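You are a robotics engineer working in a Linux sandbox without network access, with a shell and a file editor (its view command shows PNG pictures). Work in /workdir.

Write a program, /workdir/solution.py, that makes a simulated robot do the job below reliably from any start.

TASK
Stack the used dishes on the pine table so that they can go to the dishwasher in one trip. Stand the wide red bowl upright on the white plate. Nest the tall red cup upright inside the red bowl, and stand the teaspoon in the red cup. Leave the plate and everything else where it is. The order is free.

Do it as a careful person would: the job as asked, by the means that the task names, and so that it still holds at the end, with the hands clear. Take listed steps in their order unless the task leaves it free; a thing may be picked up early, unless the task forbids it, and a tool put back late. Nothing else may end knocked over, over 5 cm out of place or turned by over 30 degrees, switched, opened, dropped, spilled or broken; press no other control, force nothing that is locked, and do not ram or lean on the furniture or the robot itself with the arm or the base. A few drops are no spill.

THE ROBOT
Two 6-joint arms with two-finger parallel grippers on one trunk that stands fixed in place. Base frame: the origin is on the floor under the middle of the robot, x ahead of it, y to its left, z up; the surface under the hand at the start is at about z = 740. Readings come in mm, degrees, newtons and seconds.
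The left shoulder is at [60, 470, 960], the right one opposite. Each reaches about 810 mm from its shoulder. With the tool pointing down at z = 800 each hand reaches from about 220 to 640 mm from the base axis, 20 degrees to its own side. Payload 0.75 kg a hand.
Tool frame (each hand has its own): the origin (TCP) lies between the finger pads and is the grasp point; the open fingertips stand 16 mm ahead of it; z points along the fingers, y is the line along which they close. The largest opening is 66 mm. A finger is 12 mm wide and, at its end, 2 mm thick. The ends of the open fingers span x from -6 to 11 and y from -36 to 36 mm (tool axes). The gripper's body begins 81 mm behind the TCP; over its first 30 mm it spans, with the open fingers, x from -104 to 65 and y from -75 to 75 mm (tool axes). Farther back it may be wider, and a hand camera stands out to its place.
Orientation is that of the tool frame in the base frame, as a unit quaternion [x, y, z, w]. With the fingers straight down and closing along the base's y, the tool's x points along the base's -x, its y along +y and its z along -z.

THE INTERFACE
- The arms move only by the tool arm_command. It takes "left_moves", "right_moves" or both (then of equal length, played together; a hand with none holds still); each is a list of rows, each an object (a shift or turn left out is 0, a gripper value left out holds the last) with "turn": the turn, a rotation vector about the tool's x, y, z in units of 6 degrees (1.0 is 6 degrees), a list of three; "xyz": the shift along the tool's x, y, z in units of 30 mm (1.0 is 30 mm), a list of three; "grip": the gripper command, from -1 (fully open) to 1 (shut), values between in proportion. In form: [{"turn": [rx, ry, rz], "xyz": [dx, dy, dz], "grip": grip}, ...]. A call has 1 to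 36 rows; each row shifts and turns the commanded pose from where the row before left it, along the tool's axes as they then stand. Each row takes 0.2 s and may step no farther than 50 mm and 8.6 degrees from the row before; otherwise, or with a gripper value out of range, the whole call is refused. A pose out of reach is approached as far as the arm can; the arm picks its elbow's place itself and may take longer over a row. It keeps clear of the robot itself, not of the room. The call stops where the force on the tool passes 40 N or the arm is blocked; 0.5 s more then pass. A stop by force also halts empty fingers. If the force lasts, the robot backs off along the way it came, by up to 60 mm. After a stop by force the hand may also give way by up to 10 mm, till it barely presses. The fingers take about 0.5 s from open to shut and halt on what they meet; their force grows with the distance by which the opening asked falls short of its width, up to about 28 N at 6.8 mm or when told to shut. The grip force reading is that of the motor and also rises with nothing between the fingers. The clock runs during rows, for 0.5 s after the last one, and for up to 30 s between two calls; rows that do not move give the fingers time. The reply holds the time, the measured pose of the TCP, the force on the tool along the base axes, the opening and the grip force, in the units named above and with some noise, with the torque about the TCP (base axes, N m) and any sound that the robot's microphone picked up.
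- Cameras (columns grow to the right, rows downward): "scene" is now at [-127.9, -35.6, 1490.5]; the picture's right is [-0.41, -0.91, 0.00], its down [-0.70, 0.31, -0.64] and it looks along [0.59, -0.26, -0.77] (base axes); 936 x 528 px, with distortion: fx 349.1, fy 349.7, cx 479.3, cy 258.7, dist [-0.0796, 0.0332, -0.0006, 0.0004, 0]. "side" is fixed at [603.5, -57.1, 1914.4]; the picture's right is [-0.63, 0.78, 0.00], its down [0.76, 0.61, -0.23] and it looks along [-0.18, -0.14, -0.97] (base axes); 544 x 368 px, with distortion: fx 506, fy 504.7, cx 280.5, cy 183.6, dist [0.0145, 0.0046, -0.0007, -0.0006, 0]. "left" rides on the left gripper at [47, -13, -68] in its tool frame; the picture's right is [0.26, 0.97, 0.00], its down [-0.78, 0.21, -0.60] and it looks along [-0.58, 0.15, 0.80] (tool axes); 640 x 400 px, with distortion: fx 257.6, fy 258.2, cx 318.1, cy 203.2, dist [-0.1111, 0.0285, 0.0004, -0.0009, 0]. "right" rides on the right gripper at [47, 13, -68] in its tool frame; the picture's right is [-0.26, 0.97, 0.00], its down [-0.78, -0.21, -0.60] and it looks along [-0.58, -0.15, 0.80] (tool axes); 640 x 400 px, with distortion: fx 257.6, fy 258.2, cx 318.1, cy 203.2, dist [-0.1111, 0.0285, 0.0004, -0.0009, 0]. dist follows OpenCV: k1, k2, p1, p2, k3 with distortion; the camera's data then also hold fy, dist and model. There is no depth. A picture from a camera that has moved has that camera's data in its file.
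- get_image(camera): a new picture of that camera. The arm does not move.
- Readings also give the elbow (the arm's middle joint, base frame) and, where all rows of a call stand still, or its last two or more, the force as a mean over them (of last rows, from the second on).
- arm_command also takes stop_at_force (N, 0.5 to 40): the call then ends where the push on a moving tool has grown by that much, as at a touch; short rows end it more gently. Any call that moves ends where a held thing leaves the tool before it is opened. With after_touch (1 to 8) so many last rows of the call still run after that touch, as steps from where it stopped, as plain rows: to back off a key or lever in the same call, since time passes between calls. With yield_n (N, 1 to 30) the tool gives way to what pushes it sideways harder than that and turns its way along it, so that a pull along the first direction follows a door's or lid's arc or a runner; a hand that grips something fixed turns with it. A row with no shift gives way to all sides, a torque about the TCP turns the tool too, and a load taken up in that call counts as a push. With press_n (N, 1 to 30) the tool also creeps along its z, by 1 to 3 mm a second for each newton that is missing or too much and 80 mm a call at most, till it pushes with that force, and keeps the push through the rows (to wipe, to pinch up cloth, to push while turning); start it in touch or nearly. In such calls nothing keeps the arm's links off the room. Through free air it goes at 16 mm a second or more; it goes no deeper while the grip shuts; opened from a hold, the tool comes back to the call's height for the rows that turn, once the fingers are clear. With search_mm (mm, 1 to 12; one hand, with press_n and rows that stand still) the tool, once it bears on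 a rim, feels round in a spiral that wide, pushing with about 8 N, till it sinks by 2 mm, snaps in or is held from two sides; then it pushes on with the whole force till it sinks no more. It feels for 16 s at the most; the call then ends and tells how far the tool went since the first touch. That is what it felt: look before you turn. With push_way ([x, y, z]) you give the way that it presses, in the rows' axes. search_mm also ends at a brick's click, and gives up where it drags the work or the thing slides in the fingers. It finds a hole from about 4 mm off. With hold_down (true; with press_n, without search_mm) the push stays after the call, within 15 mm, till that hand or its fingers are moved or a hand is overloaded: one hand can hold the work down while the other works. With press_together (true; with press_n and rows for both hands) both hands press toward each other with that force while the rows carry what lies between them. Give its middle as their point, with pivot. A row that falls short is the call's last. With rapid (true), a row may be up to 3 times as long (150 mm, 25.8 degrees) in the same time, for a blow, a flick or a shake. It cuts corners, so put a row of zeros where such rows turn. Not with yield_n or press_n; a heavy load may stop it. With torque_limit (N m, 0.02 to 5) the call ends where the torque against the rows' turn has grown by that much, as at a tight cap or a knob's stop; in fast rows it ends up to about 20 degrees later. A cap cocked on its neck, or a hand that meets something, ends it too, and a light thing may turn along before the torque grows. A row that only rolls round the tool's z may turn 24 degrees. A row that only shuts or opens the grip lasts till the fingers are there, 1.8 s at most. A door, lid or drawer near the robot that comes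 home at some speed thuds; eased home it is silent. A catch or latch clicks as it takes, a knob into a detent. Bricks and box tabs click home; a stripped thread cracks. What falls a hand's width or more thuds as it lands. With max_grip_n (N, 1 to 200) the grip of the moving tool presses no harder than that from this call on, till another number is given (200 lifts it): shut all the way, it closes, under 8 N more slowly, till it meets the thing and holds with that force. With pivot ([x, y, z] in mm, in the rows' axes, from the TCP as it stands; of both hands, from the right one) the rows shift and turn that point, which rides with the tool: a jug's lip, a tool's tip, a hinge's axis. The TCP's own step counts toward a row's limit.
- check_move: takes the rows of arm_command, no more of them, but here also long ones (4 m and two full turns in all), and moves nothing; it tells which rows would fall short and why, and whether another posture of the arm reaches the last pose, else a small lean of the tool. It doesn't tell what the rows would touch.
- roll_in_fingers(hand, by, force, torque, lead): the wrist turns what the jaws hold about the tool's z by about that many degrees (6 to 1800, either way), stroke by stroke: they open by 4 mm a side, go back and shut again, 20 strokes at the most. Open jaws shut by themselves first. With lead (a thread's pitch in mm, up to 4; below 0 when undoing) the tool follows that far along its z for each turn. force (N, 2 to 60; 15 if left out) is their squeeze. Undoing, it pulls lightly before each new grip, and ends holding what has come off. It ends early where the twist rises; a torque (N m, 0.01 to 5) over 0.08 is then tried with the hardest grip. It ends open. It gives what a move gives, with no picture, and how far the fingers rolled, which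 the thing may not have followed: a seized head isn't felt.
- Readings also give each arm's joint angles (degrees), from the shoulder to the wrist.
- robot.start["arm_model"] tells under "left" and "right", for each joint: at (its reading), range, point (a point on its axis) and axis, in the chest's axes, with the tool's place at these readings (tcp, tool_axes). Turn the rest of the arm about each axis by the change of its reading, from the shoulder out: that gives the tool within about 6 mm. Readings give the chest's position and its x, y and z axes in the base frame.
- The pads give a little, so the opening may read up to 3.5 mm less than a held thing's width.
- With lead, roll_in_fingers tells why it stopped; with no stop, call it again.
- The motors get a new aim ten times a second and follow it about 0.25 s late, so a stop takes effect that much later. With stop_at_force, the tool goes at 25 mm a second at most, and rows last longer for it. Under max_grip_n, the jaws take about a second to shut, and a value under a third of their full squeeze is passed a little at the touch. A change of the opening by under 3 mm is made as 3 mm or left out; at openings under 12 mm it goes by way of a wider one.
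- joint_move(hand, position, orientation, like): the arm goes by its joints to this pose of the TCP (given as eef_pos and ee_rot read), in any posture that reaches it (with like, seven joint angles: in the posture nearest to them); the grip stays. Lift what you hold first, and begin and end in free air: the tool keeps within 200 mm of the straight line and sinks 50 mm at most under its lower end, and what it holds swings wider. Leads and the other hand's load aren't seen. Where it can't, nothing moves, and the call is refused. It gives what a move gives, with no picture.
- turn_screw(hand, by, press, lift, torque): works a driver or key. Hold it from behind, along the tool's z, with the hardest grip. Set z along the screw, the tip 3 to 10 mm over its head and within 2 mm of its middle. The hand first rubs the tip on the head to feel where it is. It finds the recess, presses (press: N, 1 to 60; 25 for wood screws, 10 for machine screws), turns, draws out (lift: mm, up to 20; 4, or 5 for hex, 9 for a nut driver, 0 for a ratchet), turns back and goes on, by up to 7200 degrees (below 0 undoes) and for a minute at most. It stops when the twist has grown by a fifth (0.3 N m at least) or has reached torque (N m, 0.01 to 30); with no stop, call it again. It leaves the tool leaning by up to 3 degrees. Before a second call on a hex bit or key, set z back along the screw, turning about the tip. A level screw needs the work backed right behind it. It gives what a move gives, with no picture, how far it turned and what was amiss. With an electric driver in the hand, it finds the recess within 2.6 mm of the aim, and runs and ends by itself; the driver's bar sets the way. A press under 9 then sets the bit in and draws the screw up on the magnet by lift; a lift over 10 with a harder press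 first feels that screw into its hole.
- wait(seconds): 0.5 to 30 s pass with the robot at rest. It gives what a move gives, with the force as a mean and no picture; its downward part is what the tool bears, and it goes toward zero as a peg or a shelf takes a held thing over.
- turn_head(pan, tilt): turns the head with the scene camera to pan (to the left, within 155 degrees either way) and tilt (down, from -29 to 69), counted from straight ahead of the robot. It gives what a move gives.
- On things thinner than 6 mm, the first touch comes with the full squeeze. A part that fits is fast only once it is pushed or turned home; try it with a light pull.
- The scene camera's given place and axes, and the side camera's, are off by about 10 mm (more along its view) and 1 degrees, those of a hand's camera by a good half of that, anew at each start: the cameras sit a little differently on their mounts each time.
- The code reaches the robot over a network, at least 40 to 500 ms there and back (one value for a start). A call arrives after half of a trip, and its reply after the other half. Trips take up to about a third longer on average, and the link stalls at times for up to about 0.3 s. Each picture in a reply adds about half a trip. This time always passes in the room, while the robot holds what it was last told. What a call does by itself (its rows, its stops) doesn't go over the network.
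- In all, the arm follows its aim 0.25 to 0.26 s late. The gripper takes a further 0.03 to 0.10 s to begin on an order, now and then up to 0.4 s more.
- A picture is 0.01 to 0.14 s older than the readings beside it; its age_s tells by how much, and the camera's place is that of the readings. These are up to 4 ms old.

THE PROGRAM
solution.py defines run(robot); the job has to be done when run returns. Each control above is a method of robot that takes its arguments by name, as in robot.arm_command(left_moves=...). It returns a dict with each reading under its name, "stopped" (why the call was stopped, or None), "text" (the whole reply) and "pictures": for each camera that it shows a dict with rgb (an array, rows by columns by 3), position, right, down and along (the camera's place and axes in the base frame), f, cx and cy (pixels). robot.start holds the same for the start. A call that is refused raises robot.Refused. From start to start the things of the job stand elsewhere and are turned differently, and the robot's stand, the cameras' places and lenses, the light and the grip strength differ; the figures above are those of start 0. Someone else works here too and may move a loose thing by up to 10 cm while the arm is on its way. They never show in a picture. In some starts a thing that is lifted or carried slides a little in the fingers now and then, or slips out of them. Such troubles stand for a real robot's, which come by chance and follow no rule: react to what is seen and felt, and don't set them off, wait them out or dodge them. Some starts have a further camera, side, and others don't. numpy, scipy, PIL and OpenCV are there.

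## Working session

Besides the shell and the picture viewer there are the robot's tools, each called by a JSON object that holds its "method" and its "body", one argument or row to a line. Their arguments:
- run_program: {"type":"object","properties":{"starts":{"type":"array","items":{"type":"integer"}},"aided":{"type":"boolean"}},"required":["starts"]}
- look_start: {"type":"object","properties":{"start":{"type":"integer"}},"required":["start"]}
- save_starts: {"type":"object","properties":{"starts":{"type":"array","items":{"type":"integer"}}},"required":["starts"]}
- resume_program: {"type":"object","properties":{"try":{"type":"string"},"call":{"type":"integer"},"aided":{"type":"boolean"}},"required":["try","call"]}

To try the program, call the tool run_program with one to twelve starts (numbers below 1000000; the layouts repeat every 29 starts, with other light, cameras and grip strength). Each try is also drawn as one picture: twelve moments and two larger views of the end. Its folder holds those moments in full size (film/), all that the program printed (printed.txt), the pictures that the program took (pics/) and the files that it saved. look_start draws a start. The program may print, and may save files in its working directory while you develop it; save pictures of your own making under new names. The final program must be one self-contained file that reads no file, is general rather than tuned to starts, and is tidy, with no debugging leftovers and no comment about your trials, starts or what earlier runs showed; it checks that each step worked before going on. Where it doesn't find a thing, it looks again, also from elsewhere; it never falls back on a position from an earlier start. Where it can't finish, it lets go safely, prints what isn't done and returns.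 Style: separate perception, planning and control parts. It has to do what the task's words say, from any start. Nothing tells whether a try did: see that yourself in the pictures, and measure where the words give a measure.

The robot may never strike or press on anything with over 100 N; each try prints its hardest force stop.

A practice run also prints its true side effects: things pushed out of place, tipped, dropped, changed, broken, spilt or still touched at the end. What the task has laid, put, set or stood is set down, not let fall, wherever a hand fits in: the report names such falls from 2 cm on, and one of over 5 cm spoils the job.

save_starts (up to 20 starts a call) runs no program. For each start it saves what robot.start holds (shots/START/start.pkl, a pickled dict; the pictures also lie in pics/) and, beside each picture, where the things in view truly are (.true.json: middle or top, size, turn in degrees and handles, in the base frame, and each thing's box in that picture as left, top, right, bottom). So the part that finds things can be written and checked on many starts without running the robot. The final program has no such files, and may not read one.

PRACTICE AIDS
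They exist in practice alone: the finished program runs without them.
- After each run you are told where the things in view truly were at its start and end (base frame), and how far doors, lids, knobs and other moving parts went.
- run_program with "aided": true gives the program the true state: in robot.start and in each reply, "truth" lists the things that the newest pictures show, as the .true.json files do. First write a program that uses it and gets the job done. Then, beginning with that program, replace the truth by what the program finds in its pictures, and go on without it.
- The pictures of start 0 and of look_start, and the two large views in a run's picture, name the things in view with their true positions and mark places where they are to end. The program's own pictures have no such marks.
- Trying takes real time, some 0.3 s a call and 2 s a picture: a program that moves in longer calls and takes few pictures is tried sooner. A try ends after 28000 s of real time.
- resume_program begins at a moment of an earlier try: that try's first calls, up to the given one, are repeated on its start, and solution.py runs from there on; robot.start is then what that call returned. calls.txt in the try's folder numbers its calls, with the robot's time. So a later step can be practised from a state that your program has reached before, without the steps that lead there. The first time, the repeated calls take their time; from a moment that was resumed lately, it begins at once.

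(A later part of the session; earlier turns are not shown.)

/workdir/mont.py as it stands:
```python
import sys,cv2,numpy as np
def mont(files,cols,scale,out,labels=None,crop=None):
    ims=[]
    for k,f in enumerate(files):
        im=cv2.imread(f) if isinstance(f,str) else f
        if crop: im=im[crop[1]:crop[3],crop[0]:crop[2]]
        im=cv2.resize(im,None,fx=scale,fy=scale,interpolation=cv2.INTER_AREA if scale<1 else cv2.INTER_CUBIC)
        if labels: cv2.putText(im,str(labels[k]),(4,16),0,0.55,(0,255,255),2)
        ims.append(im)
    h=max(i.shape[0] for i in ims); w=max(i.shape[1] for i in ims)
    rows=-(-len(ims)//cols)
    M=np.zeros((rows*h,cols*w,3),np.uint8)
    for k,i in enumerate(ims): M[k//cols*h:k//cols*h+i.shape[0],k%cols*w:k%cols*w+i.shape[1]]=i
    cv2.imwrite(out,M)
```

View /workdir/v/a.png

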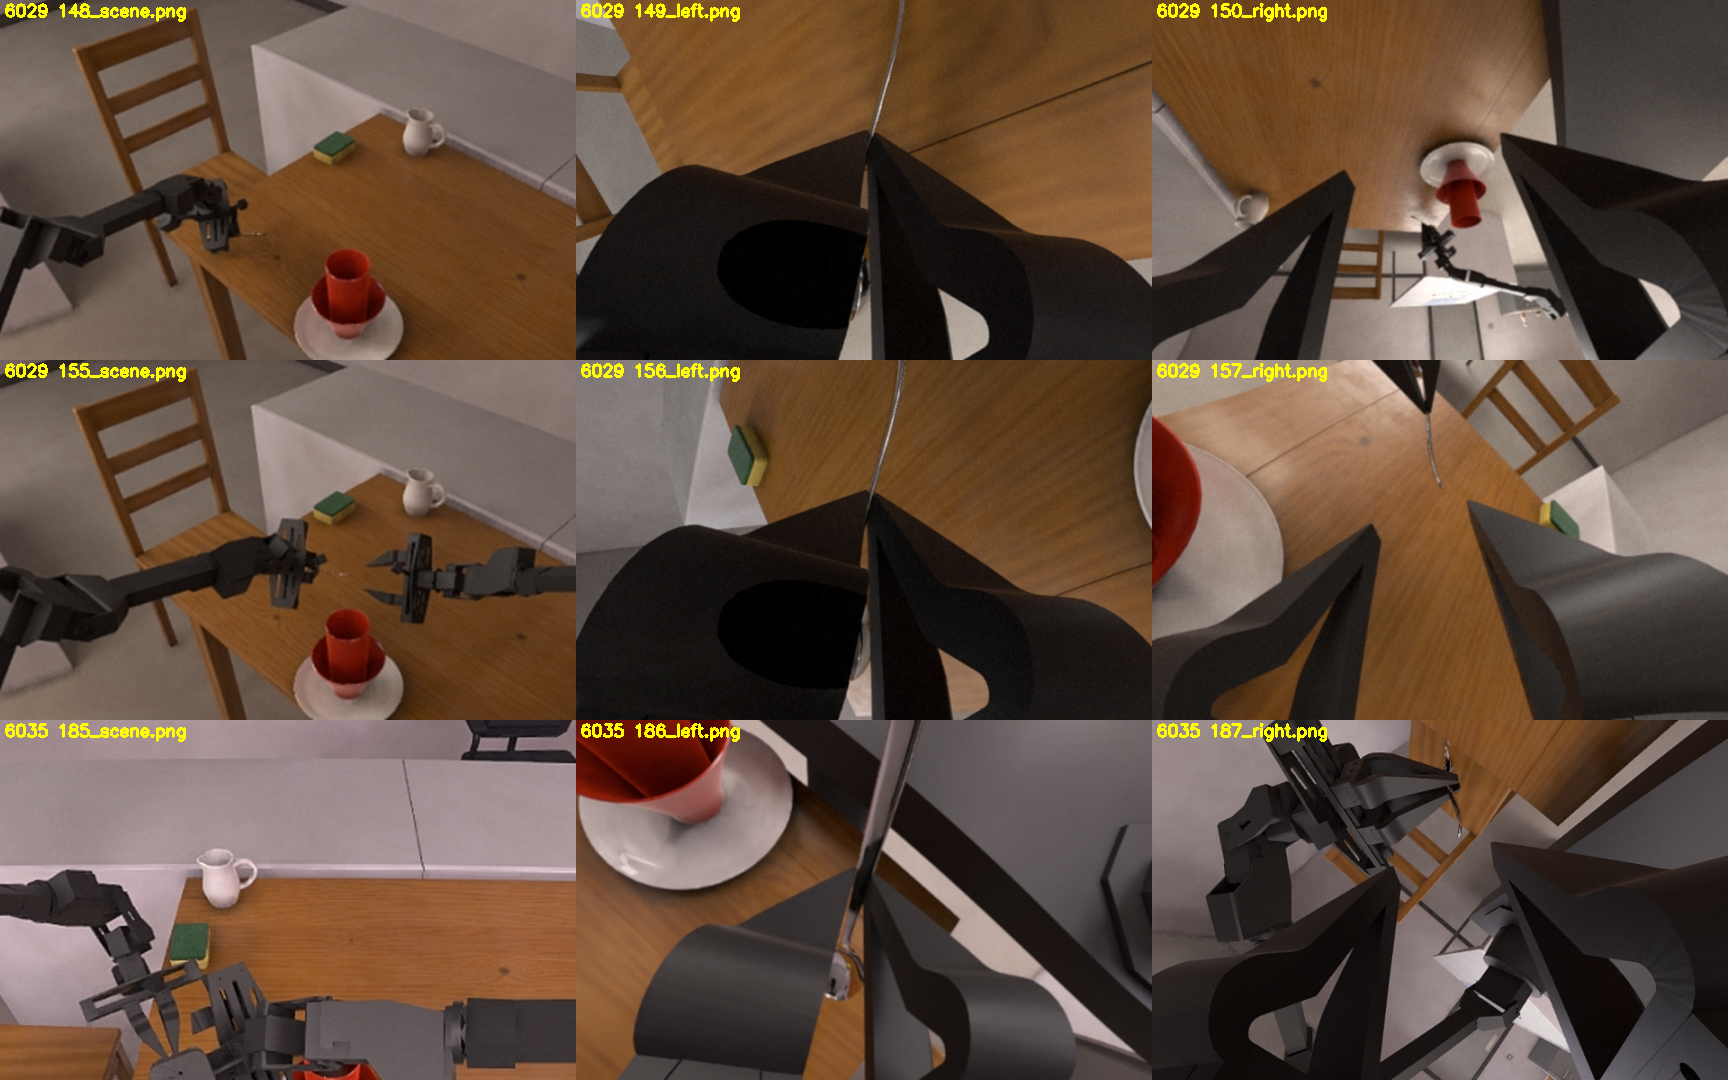

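```bash
cd /workdir && cat src/p3_planning.py
```

```text
# ======================================================================================
# Planning
# ======================================================================================

OPENING = {BOWL: 44.0, CUP: 36.0}
GRIP_DEPTH = {BOWL: 16.0, CUP: 22.0}  # how far the TCP goes below the rim
SPOON_OPENING, HANDOVER_OPENING, SPOON_RELEASE = 26.0, 40.0, 16.0
DISH_SLANTS = (0, 10, 18, 26, 34, 42)  # of the hand, outward from the wall that it takes
SPOON_SLANTS = (-12, -6, 0, 6)  # in the cup; below zero its tip comes under the hand
APPROACH = 72.0  # how far from a grasp the hand stops to look
HOVER = {shape: below.height - SEAT[shape] + 25 for shape, below in SUPPORT.items()}  # over its seat, a dish is clear


def rim_grips(shape, most):
    """Tool poses, in a dish's frame, that pinch its rim at +x, and how far each leans along the rim.

    Each goes as deep as the inner finger has room for.
    """
    flip, lean = grid([-90, 90], span(most, 15)).T
    height = shape.height - np.arange(GRIP_DEPTH[shape], -5, -2.0)[:, None]
    wall = shift((shape.radius(height) - WALL / 2)[..., None] * X + height[..., None] * Z) \
        @ turn(Y, 180 + np.degrees(np.arctan(shape.slope(height))))
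    grips = wall @ turn(Z, flip) @ turn(Y, lean) @ shift(-PAD_X * X)
    room = shape.distance(carry(grips, finger_points(OPENING[shape], 1.5))).min(-1)
    return grips[np.argmax(np.minimum(room, 5), 0), np.arange(len(lean))], np.abs(lean)


def tipping(grips, angle):
    """How a dish turns, in its own frame, when a hand that slants outward by the angle shuts on its rim."""
    return shift(grips[:, :3, 3]) @ turn(Y, angle) @ shift(-grips[:, :3, 3])


def rim_way(shape, grip):
    """The direction, in a dish's frame, in which the hand slides up the wall and off the rim."""
    return unit(unit(grip[..., :3, 3] * [1, 1, 0]) * shape.slope(shape.height - GRIP_DEPTH[shape]) + Z)


def neck_grips(hold, leans, rolls):
    """Tool poses, in the spoon's frame, that straddle its neck with a fingertip on the table.

    The pads meet at hold from the handle's end; the tool leans along the handle and rolls round it.
    """
    flip, lean, roll = grid([0, 180], leans, rolls).T
    fingertips = shift([PAD_X, 0, FINGER[0, 0]])
    tool = shift(spoon_axis(hold)) @ turn(X, roll) @ turn(Y, 180 - lean) @ turn(Z, flip) @ inverse(fingertips)
    lowest = carry(tool, finger_points(SPOON_OPENING))[..., 2].min(1)
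    tool = turn(X, roll) @ shift((lowest / -np.cos(np.radians(roll)))[:, None] * Z) @ turn(X, -roll) @ tool
    return shift((hold - carry(tool, PINCH[None])[:, 0, :1]) * X) @ tool


def handle_grips(hold, leans):
    """Tool poses, in the spoon's frame, that take the handle by its faces from behind its end."""
    flip, lean = grid([-90, 90], leans).T
    rise = angle_between(spoon_axis(hold + 12) - spoon_axis(hold - 12), X)
    return shift(spoon_axis(hold)) @ turn(Y, -rise) @ turn(Z, lean) @ turn(Y, 90) @ turn(Z, flip) @ shift(-PINCH)


# Only the arched neck can be taken well from the table, and only a grip on the handle reaches into the cup.
# The throat, next to its bowl, stays off the table even where the handle hangs over the edge.
THROAT, NECK, HANDLE = 86.0, 64.0, 21.0
OFFERING_GRIPS = neck_grips(NECK, np.arange(-45, 16, 7.5), span(24, 8))  # these leave the handle free
FETCHING_GRIPS = np.concatenate([neck_grips(hold, span(45, 7.5), span(32, 8)) for hold in (32, 48, NECK, 80, THROAT)])
HANDLE_GRIPS = handle_grips(HANDLE, span(40, 20))


def hands_gap(giving, taking):
    """The least distance between two hands at these tool poses."""
    def balls(tool):
        hand = np.r_[HAND_BALLS, as_balls(finger_points(HANDOVER_OPENING, 12))]
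        return carry(tool, hand[:, :3]), hand[:, 3]

    (a, a_radii), (b, b_radii) = balls(giving), balls(taking)
    return (np.linalg.norm(a[:, None] - b[..., None, :, :], axis=-1) - a_radii[:, None] - b_radii).min((-1, -2))


def spoon_in_cup(grip, slant):
    """The pose, in the cup's frame, at which a hanging spoon is best let go, and how far it then falls."""
    along = unit(SPOON_TIP - carry(grip, PINCH[None])[0])
    across = unit(np.cross(along, grip[:3, 2] + 0.01 * grip[:3, 0]))
    at_tip = shift(SPOON_TIP)
    at_tip[:3, :3] = np.c_[along, across, np.cross(along, across)]
    offset, fall = grid(span(16, 2), np.arange(8, 41, 2)).T
    poses = shift(np.c_[offset, 0 * fall, CUP.floor_height + fall]) @ turn(Y, 90 + slant) @ inverse(at_tip)
    spoon = carry(poses, spoon_points())
    wall = CUP.radius(spoon[..., 2]) - WALL - np.hypot(spoon[..., 0], spoon[..., 1])
    hand = CUP.distance(carry(poses @ grip, finger_points(SPOON_RELEASE, 1.5)))
    room = np.minimum(wall.min(-1) - 2, hand.min(-1))
    best = np.argmax(np.where(np.abs(offset) < 9 + abs(slant), np.minimum(room, 4) * 20 + 0.3 * room - fall, -np.inf))
    return poses[best], fall[best] if room[best] > 2.5 else np.inf


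def spoon_lift(pose, bowl):
    """The motion that raises a lying spoon, and draws it out if it lies under the bowl's rim."""
    out = (carry(pose, spoon_points()) - bowl.foot) * [1, 1, 0]
    nearest = min(out, key=np.linalg.norm)
    return shift(45 * Z + max(BOWL.rim + 35 - np.linalg.norm(nearest), 0) * unit(nearest))


def headroom(tools, scene, opening):
    """How clear of the things a hand keeps on its way straight down toward each of these poses at the table."""
    hand = np.r_[HAND_BALLS, as_balls(finger_points(opening))]
    return np.min([scene.clearance(as_balls(carry(tools, hand[:, :3]) + height * Z, hand[:, 3]))
                   for height in range(45, 146, 20)], 0)


def over_cup(cup, goals):
    """The poses from which the spoon is lowered to the goals, with its tip over the cup's middle."""
    return shift(cup.foot + (CUP.height + 30) * Z - carry(goals, SPOON_TIP[None])[..., 0, :]) @ goals


@dataclass
class Transfer:
    """How one hand takes a thing and sets it down. Tool poses are in the thing's frame."""

    side: str
    grip: np.ndarray
    standoff: np.ndarray
    goal: np.ndarray  # the thing's pose at the end
    merit: float
    sweep: np.ndarray = None  # joint angles that the arm passes on the way, if the other hand is to watch
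    slack: float = 0.0  # what it has to spare, in degrees of a joint or mm of room, where that is least
    tipping: np.ndarray = None  # how a dish turns as the fingers shut


class Planner:
    """Finds grasps, viewpoints and routes that the arms can reach and that touch nothing."""

    EASY_LOW, EASY_HIGH = np.array([-170, -98, 36, -168, 10, -168]), np.array([170, 64, 150, 168, 120, 168])
    STRETCH = np.array([0, 4, 0, 0, 0, 0])  # how much farther the shoulder can lean

    def __init__(self, rig):
        self.rig = rig
        self.variety, self.high = 0.0, self.EASY_HIGH
        self.random = np.random.default_rng(0)

    def adapt(self, setbacks):
        """After repeated failures, let choices stray from the best and let the arms stretch farther."""
        self.variety = np.clip(3.0 * (setbacks - 1), 0, 9)
        self.high = self.EASY_HIGH + self.STRETCH * (setbacks > 1)

    def vary(self, scores):
        return scores + self.variety * self.random.standard_normal(np.shape(scores))

    def ease(self, joints):
        """By how many degrees joint angles keep within the range where the arm moves well."""
        return np.nan_to_num(np.minimum(joints - self.EASY_LOW, self.high - joints).min(-1), nan=-99)

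    def hull(self, side, joints):
        """Balls that cover an arm with its hand."""
        balls = np.r_[HAND_BALLS, [[0, y, z, 24] for y in (-36, 0, 36) for z in (-5, -45)]]
        hand = as_balls(carry(self.rig.hand_pose(side, joints), balls[:, :3]), balls[:, 3])
        return np.concatenate([hand, self.rig.kinematics[side].links(joints)], -2)

    def apart(self, side, joints, other_joints):
        """Least distance from an arm to the other one in any of its postures."""
        other = self.hull(other_side(side), np.atleast_2d(other_joints)).reshape(-1, 4)
        balls = np.nan_to_num(self.hull(side, joints))
        distance, nearest = cKDTree(other[:, :3]).query(balls[..., :3])
        return (distance - balls[..., 3] - other[nearest, 3]).min(-1)

    def room(self, side, joints, scene, opening=None, load=None):
        """Clearance of an arm from the trunk, the table and the scene, with its fingers and load if given."""
        tool = self.rig.hand_pose(side, joints)
        hand = HAND_BALLS if opening is None else np.r_[HAND_BALLS, as_balls(finger_points(opening))]
        hand = as_balls(carry(tool, hand[:, :3]), hand[:, 3])
        held = [as_balls(load.points(tool))] if load else []
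        balls = np.concatenate([hand, *held, self.rig.kinematics[side].links(joints)[..., 3:, :]], -2)
        return np.nan_to_num(np.min([(hand[..., 0] - hand[..., 3]).min(-1) - TRUNK_FRONT,
                                     (balls[..., 2] - balls[..., 3]).min(-1) - TABLE_Z, scene.clearance(balls)], 0))

    def merit(self, side, poses, scene, opening, held=None):
        """How good it is to work at each pose of the tool; below zero it is not possible.

        The fingers may touch the dish that is given as held, or without one the table, but nothing else.
        """
        joints = self.rig.joints_for(side, poses)
        merit = np.minimum(self.ease(joints), 25)
        fit = merit > 0
        points = carry(poses[fit], finger_points(opening))
        fingers = scene.without(held).clearance(as_balls(points))
        if held is not None:
            fingers = np.minimum(fingers, points[..., 2].min(-1) - TABLE_Z)
        merit[fit] = np.minimum(merit[fit], np.minimum(self.room(side, joints[fit], scene) - 8, 2 * (fingers - 3)))
        return merit

    def route(self, side, poses, scene, opening, load=None, other_joints=None, margin=35):
        """Joint angles along the poses, raised where something is in the way; None if there is no way."""
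        lifts = np.arange(0, 301, 20.0)
        joints = self.rig.joints_for(side, shift(lifts[:, None, None] * Z) @ poses)
        room = self.room(side, joints, scene, opening, load)
        if other_joints is not None:
            room = np.minimum(room, self.apart(side, joints, other_joints))
        ease = self.ease(joints)
        free = (ease > min(ease[0, 0], 0) - 5) & (room >= margin)
        if not free.any(0).all():
            return None
        covered = np.r_[0, np.cumsum(np.linalg.norm(np.diff(poses[:, :2, 3], axis=0), axis=1))]
        needed = lifts[np.argmax(free, 0)]
        levels = np.ceil((needed - 0.7 * np.abs(covered[:, None] - covered)).max(1) / 20).astype(int)
        levels, columns = np.minimum(levels, (free * np.arange(len(lifts))[:, None]).max(0)), np.arange(len(poses))
        if not free[levels, columns].all():
            return None
        path = np.r_[joints[:levels[0], 0], joints[levels, columns], joints[:levels[-1], -1][::-1]]
        return path if np.abs(np.diff(path, axis=0)).max() < 25 else None

    def travel(self, side, start, end, scene, opening, other_joints=None, load=None):
        """A way from one posture to another, for an empty hand or for one that holds the spoon."""
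        for margin, vias in product((45, 25, 3), ([], [self.home(side)])):
            corners = np.array([start, *vias, end])
            joints = resample(corners, np.linspace(0, 1, len(corners)), np.linspace(0, 1, 41))
            path = self.route(side, self.rig.hand_pose(side, joints), scene, opening, load, other_joints, margin)
            if path is not None:
                return path
        return None

    def carry_route(self, load, start, end, scene, other_joints=None):
        """A low way from one pose of a held dish to another."""
        poses = blend(start, end, np.linspace(0, 1, 31)) @ load.grip
        for margin in (22, 10):
            path = self.route(load.side, poses, scene.without(load.shape), 0, load, other_joints, margin)
            if path is not None:
                return path
        return None

    # ---- Looking ---------------------------------------------------------------------

    def looking_at(self, side, target, heading, tilt, roll, distance):
        """Joint angles that put the target in the camera's clear view, just over the fingertips."""
        sign = 1 if side == "right" else -1
        sight = [47, 13 * sign, -68] + np.asarray(distance)[..., None] * unit(np.array([-0.3, -0.12 * sign, 0.95]))
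        return self.rig.joints_for(side, shift(target) @ turn(Z, heading) @ turn(Y, 180 - np.asarray(tilt))
                                   @ turn(Z, roll) @ shift(-sight))

    def home(self, side):
        """A posture beside the work, from which the hand's camera sees the table."""
        sign = 1 if side == "right" else -1
        return self.rig.kinematics[side].solve(shift([320, -430 * sign, 1090]) @ turn(Z, 80 * sign) @ turn(Y, 160))

    def viewpoints(self, side, target, distances, scene, other_joints, tilts=(0, 15, 30, 45, 60), rolls=span(60, 30)):
        """Free postures from which a hand's camera sees the target, and where it then is."""
        joints = self.looking_at(side, target, *grid(np.arange(0, 360, 20), tilts, rolls, distances).T)
        joints = joints[self.ease(joints) > 10]
        joints = joints[self.room(side, joints, scene, FULL_OPENING) > 55]
        joints = joints[self.apart(side, joints, other_joints) > 60]
        return joints, carry(self.rig.hand_pose(side, joints), np.array([[47, 0, -68]]))[:, 0]

    def unblocked(self, side, joints, eyes, target):
        """How far an arm keeps from the lines of sight to the target; joints or eyes may be many."""
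        hull = self.hull(side, joints)[..., None, :]
        sight = eyes[..., None, None, :] + np.linspace(0, 0.9, 20)[:, None] * (target - eyes)[..., None, None, :]
        return (np.linalg.norm(sight - hull[..., :3], axis=-1) - hull[..., 3]).min((-1, -2))

    def lookout(self, side, joints, target, sweep, scene, head, spots):
        """A posture that shows the target from the side, clear of the other arm's sweep and of the head's view."""
        options, eyes = self.viewpoints(side, target, (320, 400, 480, 560), scene, sweep, tilts=(30, 45, 60))
        if not len(options):
            return self.home(side)
        score = (np.minimum(self.unblocked(other_side(side), sweep[-1], eyes, target), 50)
                 + 0.4 * sum(np.minimum(self.unblocked(side, options, head, spot), 60) for spot in spots)
                 - np.abs(60 - angle_between(eyes - target, Z)) - 0.08 * np.linalg.norm(eyes - target, axis=1)
                 - 0.05 * np.abs(options - joints).sum(1))
        return options[np.argmax(self.vary(score))]

    def new_viewpoint(self, side, target, used, scene, other_joints):
        """A posture that shows the target and is as unlike the used ones as can be."""
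        options, _ = self.viewpoints(side, target, (380, 460), scene, other_joints)
        options = options[(np.abs(options[:, 3]) < 70) & (np.abs(options[:, 5]) < 110)
                          & (self.rig.hand_pose(side, options)[:, 2, 3] > TABLE_Z + 240)]
< truncated lines 269-302 >
...     grips, leans = rim_grips(shape, 15 if slant else 45 if dish.tilt < 40 else 60)
        depths, tippings = shape.height - grips[:, 2, 3], tipping(grips, slant)
        standoffs = shift(APPROACH * rim_way(shape, grips)) @ grips
        spins = turn(Z, np.arange(0, 360, 15.0))
        starts, ends = dish.pose @ spins, shift(foot) @ spins
        traces = np.einsum("aij,bij->ab", starts[:, :3, :3], ends[:, :3, :3])
        swing = np.degrees(np.arccos(np.clip((traces - 1) / 2, -1, 1)))
        uphill = np.clip(starts[:, 2, 0] / 0.3, -1, 1)  # in a leaning dish, what it holds lies on the low side

        def merits(side, poses, scene, *tools):
            return np.min([self.merit(side, poses[:, None] @ tool, scene, OPENING[shape], shape) for tool in tools], 0)

        options = []
        for side in SIDES:
            taking = merits(side, starts, scene, tippings @ grips, tippings @ standoffs)
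            setting = merits(side, ends, scene.without(shape), grips, standoffs, shift(HOVER[shape] * Z) @ grips)
            slack = np.minimum(taking[:, None], setting)
            taste = self.vary(12 * uphill)[:, None, None] - 0.04 * swing[..., None] - 0.2 * leans + 0.8 * depths
            score = np.where(slack > 0, 0.3 * slack + np.minimum(slack, 10) + taste, -np.inf)
            options += [(score.flat[k], slack.flat[k], side, *np.unravel_index(k, score.shape))
                        for k in np.argsort(-score, axis=None)[:12] if slack.flat[k] > 0]
        for score, slack, side, a, b, g in sorted(options, reverse=True):
            sweep = self.carry_route(Load(side, shape, grips[g]), starts[a] @ tippings[g], ends[b], scene)
            if sweep is not None:
                spun, back = spins[a], inverse(spins[a])
                return Transfer(side, spun @ grips[g], spun @ standoffs[g], ends[b] @ back, score - slant,
                                sweep, slack, spun @ tippings[g] @ back)
        return None

    def dish_relay(self, dish, scene, then):
        """The best way to park a dish on the table, such that the dish named by then can be seated afterwards."""
        shape, plans = dish.shape, []
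        for spot in self.free_spots(shape, scene.without(shape), 60)[::3]:
            plan = self.dish_transfer(dish, spot, scene)
            if plan is not None:
                later = replace(scene, dishes={**scene.dishes, shape: Dish(shape, shift(spot))})
                onward = self.dish_transfer(later.dishes[then], scene.seat(then), later)
                plans.append(replace(plan, slack=min(plan.slack, onward.slack if onward else 0)))
        return max(plans, key=lambda plan: (plan.slack > 0, plan.merit + 2 * min(plan.slack, 20)), default=None)

    def dish_landing(self, load, goals, scene, aim, lift):
        """The best upright pose at one of the goals for a held dish, with the tool near its aim.

        The dish is to come down from the height of lift.
        """
        side, shape, grip, scene = load.side, load.shape, load.grip, scene.without(load.shape)
        ends = (shift(np.atleast_2d(goals))[:, None] @ turn(Z, np.arange(0, 360, 5.0))).reshape(-1, 4, 4)
        merit = self.merit(side, ends @ grip, scene, OPENING[shape], shape)
        above = self.ease(self.rig.joints_for(side, shift(lift * Z) @ ends @ grip))
        change = inverse(aim) @ ends @ grip
        effort = 0.03 * np.linalg.norm(change[:, :3, 3], axis=1) + 0.1 * np.linalg.norm(rotvec_of(change), axis=1)
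        if merit.max() <= 0:
            raise Trouble(f"the {side} hand cannot set the {shape.name} down there")
        return ends[np.argmax(np.where(merit > 0, np.minimum(merit, 8) + np.clip(above, -25, 0) - effort, -np.inf))]

    def free_spots(self, shape, scene, count):
        """Places on the table where a dish can stand, first those that both hands reach best."""
        spots = scene.spots[scene.clearance(as_balls(carry(shift(scene.spots), shape.skin()))) > 40]
        spots = spots[~scene.spoon_near(spots, shape.rim + 40)]
        return spots[np.argsort(np.linalg.norm(spots[:, :2] - [420, 0], axis=1))[:count]]

    # ---- The spoon -------------------------------------------------------------------

    def bare_spots(self, scene):
        """Places on the table with room for the spoon in any direction, first those that both hands reach best."""
        spots = scene.spots[scene.clearance(as_balls(scene.spots[:, None] + 20 * Z)) > 90]
        return spots[np.argsort(np.linalg.norm(spots[:, :2] - [430, 0], axis=1))]

    def table_merit(self, side, poses, scene):
        """The merit of tool poses with the fingertips on the table or the plate, and of the way down to them."""
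        merit = np.min([self.merit(side, shift(height * Z) @ poses, things, SPOON_OPENING)
                        for height, things in ((0, scene.without(PLATE)), (7, scene), (45, scene))], 0)
        merit[merit > 0] = np.minimum(merit[merit > 0], headroom(poses[merit > 0], scene, SPOON_OPENING) - 8)
        return merit

    def cup_merit(self, side, grip, scene, most_fall=17):
        """Poses at which the spoon may be let go in the cup, and their merits."""
        cup = scene.dishes[CUP]
        insides, falls = map(np.array, zip(*(spoon_in_cup(grip, slant) for slant in SPOON_SLANTS)))
        goals = cup.pose @ turn(Z, np.arange(0, 360, 15.0))[:, None] @ insides
        merit = np.min([self.merit(side, poses @ grip, scene, SPOON_RELEASE, CUP)
                        for poses in (goals, shift(60 * Z) @ goals, over_cup(cup, goals))], 0)
        taste = np.minimum(merit, 20) - 0.7 * falls - 0.3 * np.abs(SPOON_SLANTS)
        return goals.reshape(-1, 4, 4), np.where((merit > 0) & (falls < most_fall), taste, -np.inf).ravel()

    def insertions(self, side, scene):
        """The handle grips with which a hand can stand the spoon in the cup, as (grip, best goal, merit)."""
        options = [(grip, *self.cup_merit(side, grip, scene)) for grip in HANDLE_GRIPS]
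        return [(grip, goals[np.argmax(merits)], merits.max())
                for grip, goals, merits in options if np.isfinite(merits).any()]

    def swing(self, side, start, ends):
        """How far the joints turn in all from one pose of the tool to each of the others."""
        return np.nan_to_num(np.abs(self.rig.joints_for(side, ends) - self.rig.joints_for(side, start)).sum(-1))

    def spoon_route(self, load, start, end, scene):
        return self.travel(load.side, *self.rig.joints_for(load.side, np.array([start, end]) @ load.grip),
                           scene, SPOON_RELEASE, load=load)

    def exposure(self, start, spots, scene):
        """The cost of carrying the spoon to each spot: by the way's length and by its nearness to the stack."""
        origin = carry(start, SPOON_MIDDLE[None])[0, :2]
        way = origin + np.linspace(0, 1, 9)[:, None, None] * (spots[:, :2] - origin)
        nearest = np.linalg.norm(way - scene.dishes[PLATE].foot[:2], axis=-1).min(0)
        return 0.05 * np.linalg.norm(spots[:, :2] - origin, axis=1) + 0.2 * np.maximum(PLATE.rim + 120 - nearest, 0)

    def comfort(self, side, tools, scene):
        """How well an arm reaches each of the tool poses in free air, and the pose behind it."""
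        joints = self.rig.joints_for(side, tools[:, None] @ shift(np.outer([0, -APPROACH], Z)))
        comfort = np.minimum(self.ease(joints).min(1), 22)
        comfort[comfort > 0] = np.minimum(comfort[comfort > 0], self.room(side, joints[comfort > 0], scene).min(1) - 25)
        return comfort

    def offers(self, load, start, scene):
        """Poses, low over the bare table, in which a hand can hold the spoon out, and their merits."""
        spots = self.bare_spots(scene)[::2]
        height, heading, pitch, roll = grid([45, 90, 140], np.arange(0, 360, 30), [0, 25, 50], span(45, 45)).T
        middle = height + SPOON_MIDDLE[0] * np.sin(np.radians(pitch))
        upright = np.degrees(np.arctan2(*-load.grip[1:3, 2]))  # the roll that has the fingers pointing down
        turns = turn(Z, heading) @ turn(Y, pitch) @ turn(X, upright + roll) @ shift(-SPOON_MIDDLE)
        poses = (shift(spots[:, None] + middle[:, None] * Z) @ turns).reshape(-1, 4, 4)
        taste = (-0.06 * height - 0.05 * np.abs(roll) - self.exposure(start, spots, scene)[:, None]).ravel()
        comfort = self.comfort(load.side, poses @ load.grip, scene)
        merits = taste + comfort - 0.05 * self.swing(load.side, start @ load.grip, poses @ load.grip)
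        return poses[comfort > 5], merits[comfort > 5]

    def handover(self, load, start, insertions, scene):
        """Where and how the other hand best takes over a spoon that is held by its neck."""
        giver, taker = load.side, other_side(load.side)
        poses, offered = self.offers(load, start, scene)
        options, plans = [], []
        for grip, goal, merit in insertions:
            gap = hands_gap(load.grip, grip)
            if gap > 18 and len(poses):
                comfort = self.comfort(taker, poses @ grip, scene)
                onward = merit - 0.02 * self.swing(taker, goal @ grip, poses @ grip)
                scores = self.vary(offered + comfort + 0.3 * gap + onward)
                scores[comfort < 5] = -np.inf
                options += [(scores[k], grip, goal, poses[k]) for k in np.argsort(-scores)[:4] if comfort[k] > 5]
        for score, grip, goal, pose in sorted(options, key=lambda option: -option[0])[:20]:
            standoff = grip @ shift(-APPROACH * Z)
            ways = (self.spoon_route(load, start, pose, scene),
                    self.travel(taker, self.home(taker), self.rig.joints_for(taker, pose @ standoff), scene,
                                HANDOVER_OPENING, self.rig.joints_for(giver, pose @ load.grip)),
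                    self.spoon_route(Load(taker, None, grip), pose, over_cup(scene.dishes[CUP], goal), scene))
            if all(way is not None for way in ways):
                sweep = np.r_[ways[2], [self.rig.joints_for(taker, goal @ grip)]]
                length = sum(np.abs(np.diff(way, axis=0)).sum() for way in ways[::2])
                plans.append((pose, Transfer(taker, grip, standoff, goal, score - 0.02 * length, sweep)))
            if len(plans) == 5:
                break
        return max(plans, key=lambda plan: plan[1].merit, default=(None, None))

    def picks(self, side, scene, grips, hold, count):
        """The best of the grips with which a hand can take the lying spoon near a hold, as (merit, grip)."""
        tools = scene.spoon @ grips
        merits = np.minimum(self.table_merit(side, tools, scene),
                            self.merit(side, spoon_lift(scene.spoon, scene.dishes[BOWL]) @ tools, scene, SPOON_OPENING))
        taste = (-0.6 * np.abs(90 - angle_between(grips[:, :3, 1], Z)) - 0.1 * angle_between(grips[:, :3, 2], -Z)
                 - 0.4 * np.abs(carry(grips, PINCH[None])[:, 0, 0] - hold))
        scores = np.where(merits > 0, np.minimum(merits, 15) + self.vary(taste), -np.inf)
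        return [(scores[k], grips[k]) for k in np.argsort(-scores)[:count] if merits[k] > 0]

    def spoon_pickup(self, scene, insertions):
        """The best way for a hand to take the spoon from the table and offer it to the other one."""
        best, lifted = None, spoon_lift(scene.spoon, scene.dishes[BOWL]) @ scene.spoon
        for side in SIDES:
            for merit, grip in self.picks(side, scene, OFFERING_GRIPS, NECK, 4 if insertions[other_side(side)] else 0):
                pose, onward = self.handover(Load(side, None, grip), lifted, insertions[other_side(side)], scene)
                if onward is not None and (best is None or merit + onward.merit > best.merit):
                    best = Transfer(side, grip, shift(45 * Z) @ grip, pose, merit + onward.merit)
        return best

    def spoon_relocation(self, scene, insertions, hold):
        """A way to lay the spoon elsewhere, so that a hand can then take it and offer it to the other one."""
        goals = lying_spoon(np.concatenate([np.c_[scene.spots[:, :2], np.full(len(scene.spots), heading)]
                                            for heading in range(0, 360, 20)]))
        goals = goals[scene.clearance(as_balls(carry(goals, spoon_points()))) > 35]
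        onward = np.zeros(len(goals))
        for side, grip in product(SIDES, neck_grips(NECK, [-15, 0], [0])):
            if insertions[other_side(side)]:
                onward = np.maximum(onward, np.minimum(self.table_merit(side, goals @ grip, scene), 18))
        goals, onward = goals[onward > 8], onward[onward > 8]
        options, lifted = [], spoon_lift(scene.spoon, scene.dishes[BOWL]) @ scene.spoon
        onward -= self.exposure(lifted, carry(goals, SPOON_MIDDLE[None])[:, 0], scene)
        for side in SIDES:
            picks = ((merit, grip, self.table_merit(side, goals @ grip, scene))
                     for merit, grip in self.picks(side, scene, FETCHING_GRIPS, hold, 30))
            for merit, grip, merits in islice((pick for pick in picks if (pick[2] > 0).any()), 4):
                scores = merit + np.minimum(merits, 15) + onward - 0.05 * self.swing(side, lifted @ grip, goals @ grip)
                options += [(scores[k], side, grip, goals[k]) for k in np.argsort(-scores)[:5] if merits[k] > 0]
        for score, side, grip, goal in sorted(options, key=lambda option: -option[0])[:20]:
            if self.spoon_route(Load(side, None, grip), lifted, shift(45 * Z) @ goal, scene) is not None:
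                return Transfer(side, grip, shift(45 * Z) @ grip, goal, score)
        return None

    def _nearest(self, load, goals, merits, start):
        """The best of the goals for a spoon that is already in the hand, if any will do."""
        scores = merits - 0.4 * self.swing(load.side, start, goals @ load.grip)
        return goals[np.argmax(scores)] if np.isfinite(scores).any() else None

    def cup_landing(self, load, scene, start):
        return self._nearest(load, *self.cup_merit(load.side, load.grip, scene, most_fall=33), start)

    def table_landing(self, load, scene, start):
        """A pose in which a held spoon, or a fingertip, rests on the bare table, with the spoon as low as can be."""
        heading, pitch, roll = grid(np.arange(0, 360, 30), np.arange(0, 46, 15), np.arange(-150, 181, 30)).T
        turns = turn(Z, heading) @ turn(Y, pitch) @ turn(X, roll) @ shift(-SPOON_MIDDLE)
        lowest = carry(turns, np.r_[spoon_points(), carry(load.grip, finger_points(SPOON_OPENING))])[..., 2].min(1)
        spots = self.bare_spots(scene)[::2]
        goals = (shift(spots[:, None] - lowest[:, None] * Z) @ turns).reshape(-1, 4, 4)
        merits = self.table_merit(load.side, goals @ load.grip, scene)
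        taste = 20 * lowest - 150 * (np.abs(roll) >= 90)  # it is to come to lie face up
        merits = np.where(merits > 0, merits + np.tile(taste, len(spots)), -np.inf)
        return self._nearest(load, goals, merits, start)
```

{"method": "run_program", "body": {
  "starts": [70001,70002,70003,70004,70005,70006,70007,70008,70009,70010,70011,70012]
}}

```text
start 70001: the program ran to its end; ended at 373 s after 237 calls; force stops 0; side effects: none; picture: runs/082_start70001/film.png
truly, at the start (base frame, mm): red bowl middle [573.0, -15.0, 785.0], turned -145.0 degrees; side plate middle [330.0, -209.0, 750.0], turned 14.0 degrees; red cup middle [531.0, -254.0, 813.0], turned -170.0 degrees; teaspoon middle [349.0, 47.0, 747.0], turned -88.0 degrees
truly, at the end (base frame, mm): red bowl middle [330.0, -207.0, 791.0], turned -101.0 degrees; side plate middle [330.0, -209.0, 750.0], turned 14.0 degrees; red cup middle [329.0, -207.0, 840.0], turned -170.0 degrees; teaspoon middle [318.0, -206.0, 838.0], turned -28.0 degrees
Trying again: the left arm stopped: stopped in row 22 (left hand): the held thing left the tool; the commanded pose is now the measured one
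Trying again: the left hand has lost its load
Done: the bowl is on the plate, the cup in the bowl and the spoon in the cup.

start 70002: the program ran to its end; ended at 238 s after 190 calls; force stops 0; side effects: none; picture: runs/082_start70002/film.png
truly, at the start (base frame, mm): red bowl middle [539.0, 102.0, 785.0], turned -172.0 degrees; side plate middle [312.0, -131.0, 750.0], turned -91.0 degrees; red cup middle [491.0, -141.0, 813.0], turned -30.0 degrees; teaspoon middle [322.0, 79.0, 747.0], turned 89.0 degrees
truly, at the end (base frame, mm): red bowl middle [316.0, -136.0, 791.0], turned -172.0 degrees; side plate middle [312.0, -131.0, 750.0], turned -91.0 degrees; red cup middle [316.0, -136.0, 840.0], turned -34.0 degrees; teaspoon middle [326.0, -135.0, 838.0], turned -155.0 degrees
Trying again: the spoon does not lie as it seemed to
Done: the bowl is on the plate, the cup in the bowl and the spoon in the cup.

start 70003: the program ran to its end; ended at 295 s after 192 calls; force stops 0; side effects: none; picture: runs/082_start70003/film.png
truly, at the start (base frame, mm): red bowl middle [694.0, -168.0, 785.0], turned -7.0 degrees; side plate middle [429.0, -20.0, 750.0], turned -145.0 degrees; red cup middle [558.0, -289.0, 813.0], turned -6.0 degrees; teaspoon middle [670.0, 214.0, 747.0], turned 95.0 degrees
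truly, at the end (base frame, mm): red bowl middle [433.0, -17.0, 791.0], turned -1.0 degrees; side plate middle [429.0, -20.0, 750.0], turned -145.0 degrees; red cup middle [433.0, -18.0, 840.0], turned -5.0 degrees; teaspoon middle [445.0, -21.0, 839.0], turned 154.0 degrees
Done: the bowl is on the plate, the cup in the bowl and the spoon in the cup.

start 70004: the program ran to its end; ended at 290 s after 190 calls; force stops 0; side effects: none; picture: runs/082_start70004/film.png
truly, at the start (base frame, mm): red bowl middle [593.0, -115.0, 785.0], turned -1.0 degrees; side plate middle [309.0, -184.0, 750.0], turned -90.0 degrees; red cup middle [442.0, -392.0, 813.0], turned 66.0 degrees; teaspoon middle [353.0, 57.0, 747.0], turned 59.0 degrees
truly, at the end (base frame, mm): red bowl middle [309.0, -185.0, 791.0], turned 57.0 degrees; side plate middle [309.0, -184.0, 750.0], turned -90.0 degrees; red cup middle [309.0, -185.0, 840.0], turned 69.0 degrees; teaspoon middle [314.0, -197.0, 839.0], turned 119.0 degrees
Trying again: the bowl has moved
Done: the bowl is on the plate, the cup in the bowl and the spoon in the cup.

start 70005: the program ran to its end; ended at 438 s after 271 calls; force stops 0; side effects: none; picture: runs/082_start70005/film.png
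truly, at the start (base frame, mm): red bowl middle [617.0, 172.0, 785.0], turned -137.0 degrees; side plate middle [312.0, 38.0, 750.0], turned 88.0 degrees; red cup middle [541.0, -93.0, 813.0], turned -37.0 degrees; teaspoon middle [272.0, 359.0, 747.0], turned -88.0 degrees
truly, at the end (base frame, mm): red bowl middle [309.0, 39.0, 791.0], turned 179.0 degrees; side plate middle [312.0, 38.0, 750.0], turned 88.0 degrees; red cup middle [309.0, 39.0, 840.0], turned -39.0 degrees; teaspoon middle [307.0, 31.0, 838.0], turned 41.0 degrees
Trying again: the left arm stopped: stopped in row 19 (left hand): the held thing left the tool; the commanded pose is now the measured one
Trying again: the left arm stopped: stopped in row 18 (left hand): the held thing left the tool; the commanded pose is now the measured one
Done: the bowl is on the plate, the cup in the bowl and the spoon in the cup.

start 70006: the program ran to its end; ended at 684 s after 498 calls; force stops 0; side effects: none; picture: runs/082_start70006/film.png
truly, at the start (base frame, mm): red bowl middle [544.0, -100.0, 785.0], turned -105.0 degrees; side plate middle [333.0, -312.0, 750.0], turned -75.0 degrees; red cup middle [590.0, -322.0, 813.0], turned -136.0 degrees; teaspoon middle [269.0, -46.0, 747.0], turned -169.0 degrees
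truly, at the end (base frame, mm): red bowl middle [338.0, -312.0, 791.0], turned -176.0 degrees; side plate middle [335.0, -313.0, 750.0], turned -69.0 degrees; red cup middle [339.0, -312.0, 840.0], turned -132.0 degrees; teaspoon middle [351.0, -313.0, 838.0], turned -175.0 degrees
Trying again: the left arm stopped: stopped in row 4 (left hand): the held thing left the tool; the commanded pose is now the measured one
Trying again: the right arm stopped: stopped in row 18 (right hand): the held thing left the tool; the commanded pose is now the measured one
Trying again: the spoon does not lie as it seemed to
Trying again: no hand can take the spoon
Trying again: the spoon does not lie as it seemed to
Trying again: the left arm stopped: far from its aim
Done: the bowl is on the plate, the cup in the bowl and the spoon in the cup.

start 70007: the program ran to its end; ended at 359 s after 233 calls; force stops 0; side effects: none; picture: runs/082_start70007/film.png
truly, at the start (base frame, mm): red bowl middle [632.0, 217.0, 785.0], turned -43.0 degrees; side plate middle [328.0, 75.0, 750.0], turned 107.0 degrees; red cup middle [478.0, -157.0, 813.0], turned -155.0 degrees; teaspoon middle [297.0, 295.0, 747.0], turned 36.0 degrees
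truly, at the end (base frame, mm): red bowl middle [329.0, 73.0, 791.0], turned -57.0 degrees; side plate middle [328.0, 75.0, 750.0], turned 107.0 degrees; red cup middle [329.0, 69.0, 839.0], turned -152.0 degrees; teaspoon middle [334.0, 55.0, 838.0], turned 90.0 degrees
Trying again: the bowl has moved
Done: the bowl is on the plate, the cup in the bowl and the spoon in the cup.

start 70008: the program ran to its end; ended at 241 s after 173 calls; force stops 0; side effects: none; picture: runs/082_start70008/film.png
truly, at the start (base frame, mm): red bowl middle [587.0, -100.0, 785.0], turned -85.0 degrees; side plate middle [320.0, -115.0, 750.0], turned -180.0 degrees; red cup middle [499.0, -239.0, 813.0], turned 36.0 degrees; teaspoon middle [277.0, 72.0, 747.0], turned 88.0 degrees
truly, at the end (base frame, mm): red bowl middle [321.0, -114.0, 791.0], turned -131.0 degrees; side plate middle [320.0, -115.0, 750.0], turned 180.0 degrees; red cup middle [321.0, -114.0, 840.0], turned 37.0 degrees; teaspoon middle [328.0, -113.0, 840.0], turned -110.0 degrees
Done: the bowl is on the plate, the cup in the bowl and the spoon in the cup.

start 70009: the program ran to its end; ended at 214 s after 179 calls; force stops 0; side effects: none; picture: runs/082_start70009/film.png
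truly, at the start (base frame, mm): red bowl middle [587.0, 52.0, 785.0], turned 122.0 degrees; side plate middle [287.0, 4.0, 750.0], turned -162.0 degrees; red cup middle [497.0, -200.0, 813.0], turned 109.0 degrees; teaspoon middle [319.0, 227.0, 747.0], turned -10.0 degrees
truly, at the end (base frame, mm): red bowl middle [289.0, 0.0, 791.0], turned 77.0 degrees; side plate middle [287.0, 4.0, 750.0], turned -162.0 degrees; red cup middle [289.0, 0.0, 840.0], turned 116.0 degrees; teaspoon middle [279.0, 9.0, 839.0], turned -55.0 degrees
Done: the bowl is on the plate, the cup in the bowl and the spoon in the cup.

start 70010: the program ran to its end; ended at 228 s after 188 calls; force stops 0; side effects: none; picture: runs/082_start70010/film.png
truly, at the start (base frame, mm): red bowl middle [489.0, 107.0, 785.0], turned 139.0 degrees; side plate middle [331.0, -159.0, 750.0], turned 99.0 degrees; red cup middle [629.0, -206.0, 813.0], turned 81.0 degrees; teaspoon middle [325.0, 164.0, 747.0], turned 133.0 degrees
truly, at the end (base frame, mm): red bowl middle [332.0, -161.0, 791.0], turned 140.0 degrees; side plate middle [331.0, -159.0, 750.0], turned 99.0 degrees; red cup middle [333.0, -160.0, 840.0], turned 85.0 degrees; teaspoon middle [347.0, -159.0, 839.0], turned -175.0 degrees
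Trying again: the bowl has moved
Done: the bowl is on the plate, the cup in the bowl and the spoon in the cup.

start 70011: the program ran to its end; ended at 201 s after 169 calls; force stops 0; side effects: none; picture: runs/082_start70011/film.png
truly, at the start (base frame, mm): red bowl middle [531.0, -80.0, 785.0], turned 25.0 degrees; side plate middle [317.0, -145.0, 750.0], turned -86.0 degrees; red cup middle [481.0, -330.0, 813.0], turned -36.0 degrees; teaspoon middle [484.0, 187.0, 747.0], turned 12.0 degrees
truly, at the end (base frame, mm): red bowl middle [319.0, -145.0, 791.0], turned 40.0 degrees; side plate middle [317.0, -145.0, 750.0], turned -86.0 degrees; red cup middle [319.0, -146.0, 840.0], turned -36.0 degrees; teaspoon middle [314.0, -160.0, 839.0], turned 49.0 degrees
Done: the bowl is on the plate, the cup in the bowl and the spoon in the cup.

start 70012: the program ran to its end; ended at 258 s after 184 calls; force stops 0; side effects: none; picture: runs/082_start70012/film.png
truly, at the start (base frame, mm): red bowl middle [540.0, 51.0, 785.0], turned -143.0 degrees; side plate middle [288.0, -202.0, 750.0], turned 105.0 degrees; red cup middle [485.0, -192.0, 813.0], turned -59.0 degrees; teaspoon middle [276.0, 181.0, 747.0], turned -159.0 degrees
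truly, at the end (base frame, mm): red bowl middle [292.0, -204.0, 791.0], turned -141.0 degrees; side plate middle [288.0, -202.0, 750.0], turned 105.0 degrees; red cup middle [292.0, -205.0, 839.0], turned -57.0 degrees; teaspoon middle [299.0, -216.0, 839.0], turned 135.0 degrees
Trying again: the spoon does not lie as it seemed to
Done: the bowl is on the plate, the cup in the bowl and the spoon in the cup.
```

View /workdir/runs/082_start70006/film.png

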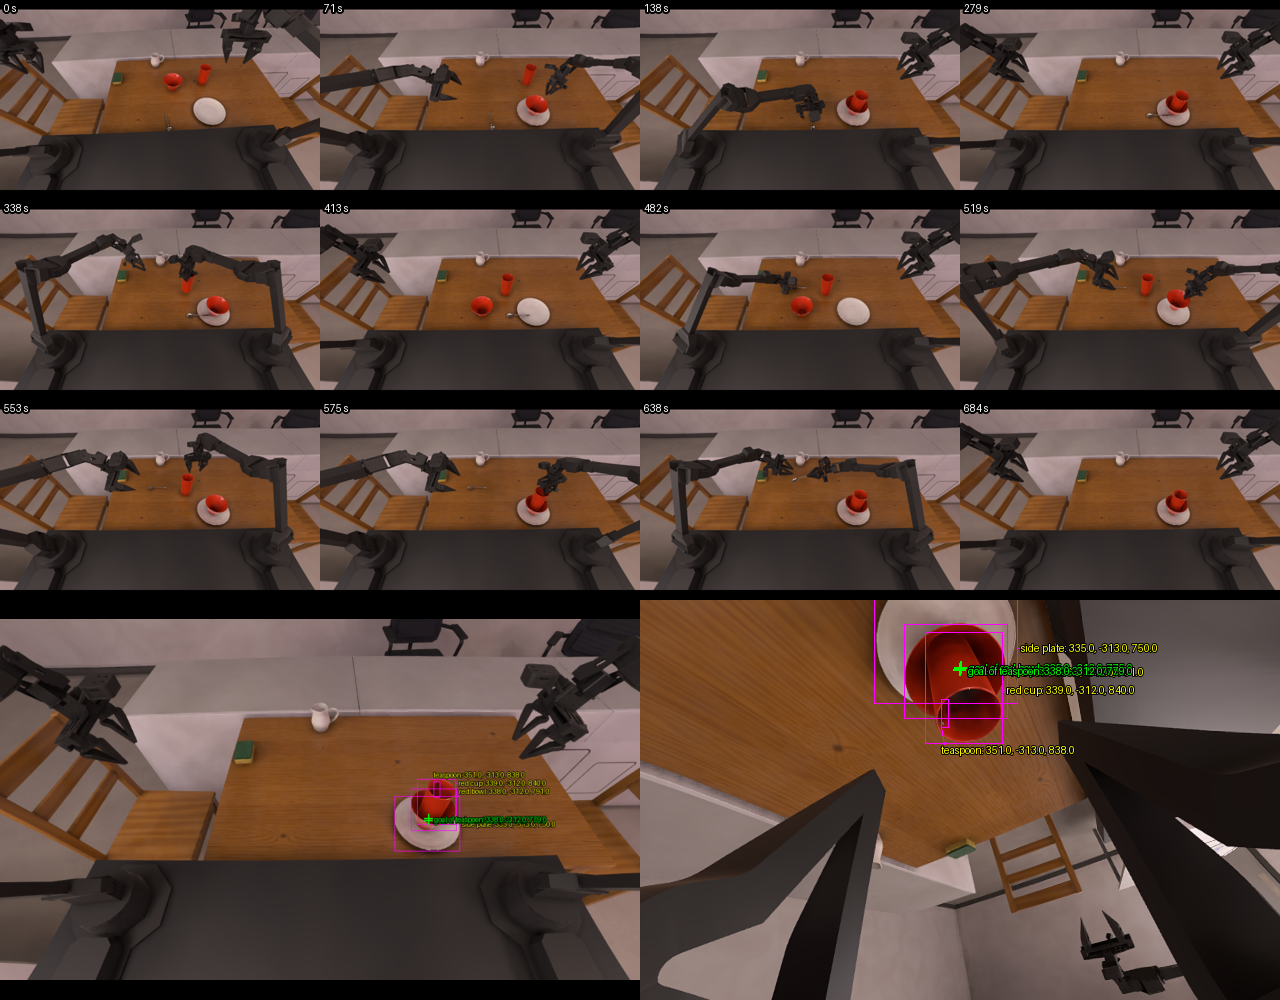

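```bash
cd /workdir && python3 - <<'E'
from mont import mont
import glob,cv2
fs=sorted(glob.glob('runs/082_start70006/pics/*_scene.png'))
print(len(fs),[f.split('/')[-1][:3] for f in fs])
fs=fs[13:]
mont(fs,7,0.75,'v/a.png',[f.split('/')[-1][:3] for f in fs],crop=(380,130,720,370))
E
ls runs/082_start70006/pics | grep png | sed -n '45,200p' | tr '\n' ' '
```

```text
61 ['000', '005', '021', '027', '036', '042', '046', '055', '059', '072', '078', '085', '093', '097', '107', '111', '124', '160', '177', '184', '202', '225', '229', '236', '240', '245', '251', '257', '263', '269', '282', '287', '293', '298', '306', '311', '323', '326', '329', '335', '354', '376', '381', '387', '392', '396', '407', '411', '422', '427', '432', '439', '443', '450', '454', '465', '483', '498', '504', '522', '526']
108_left.png 109_right.png 111_scene.png 112_left.png 113_right.png 124_scene.png 125_left.png 126_right.png 129_left.png 134_left.png 160_scene.png 161_left.png 162_right.png 165_left.png 169_left.png 177_scene.png 178_left.png 179_right.png 184_scene.png 185_left.png 186_right.png 202_scene.png 203_left.png 204_right.png 225_scene.png 226_left.png 227_right.png 229_scene.png 230_right.png 233_right.png 236_scene.png 237_left.png 238_right.png 240_scene.png 241_right.png 245_scene.png 246_right.png 251_scene.png 252_right.png 257_scene.png 258_left.png 259_right.png 263_scene.png 264_left.png 265_right.png 269_scene.png 270_left.png 271_right.png 282_scene.png 283_left.png 284_right.png 287_scene.png 288_right.png 293_scene.png 294_right.png 298_scene.png 299_left.png 300_right.png 306_scene.png 307_left.png 308_right.png 311_scene.png 312_left.png 313_right.png 323_scene.png 324_left.png 325_right.png 326_scene.png 327_left.png 328_right.png 329_scene.png 330_left.png 331_right.png 333_left.png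 335_scene.png 336_left.png 337_right.png 339_left.png 346_left.png 354_scene.png 355_left.png 356_right.png 376_scene.png 377_left.png 378_right.png 381_scene.png 382_right.png 387_scene.png 388_right.png 392_scene.png 393_left.png 394_right.png 396_scene.png 397_left.png 398_right.png 407_scene.png 408_left.png 409_right.png 411_scene.png 412_left.png 413_right.png 422_scene.png 423_left.png 424_right.png 427_scene.png 428_right.png 432_scene.png 433_right.png 439_scene.png 440_left.png 441_right.png 443_scene.png 444_left.png 445_right.png 450_scene.png 451_left.png 452_right.png 454_scene.png 455_left.png 456_right.png 465_scene.png 466_left.png 467_right.png 469_left.png 473_left.png 483_scene.png 484_left.png 485_right.png 498_scene.png 499_left.png 500_right.png 504_scene.png 505_left.png 506_right.png 522_scene.png 523_left.png 524_right.png 526_scene.png 527_right.png 
```

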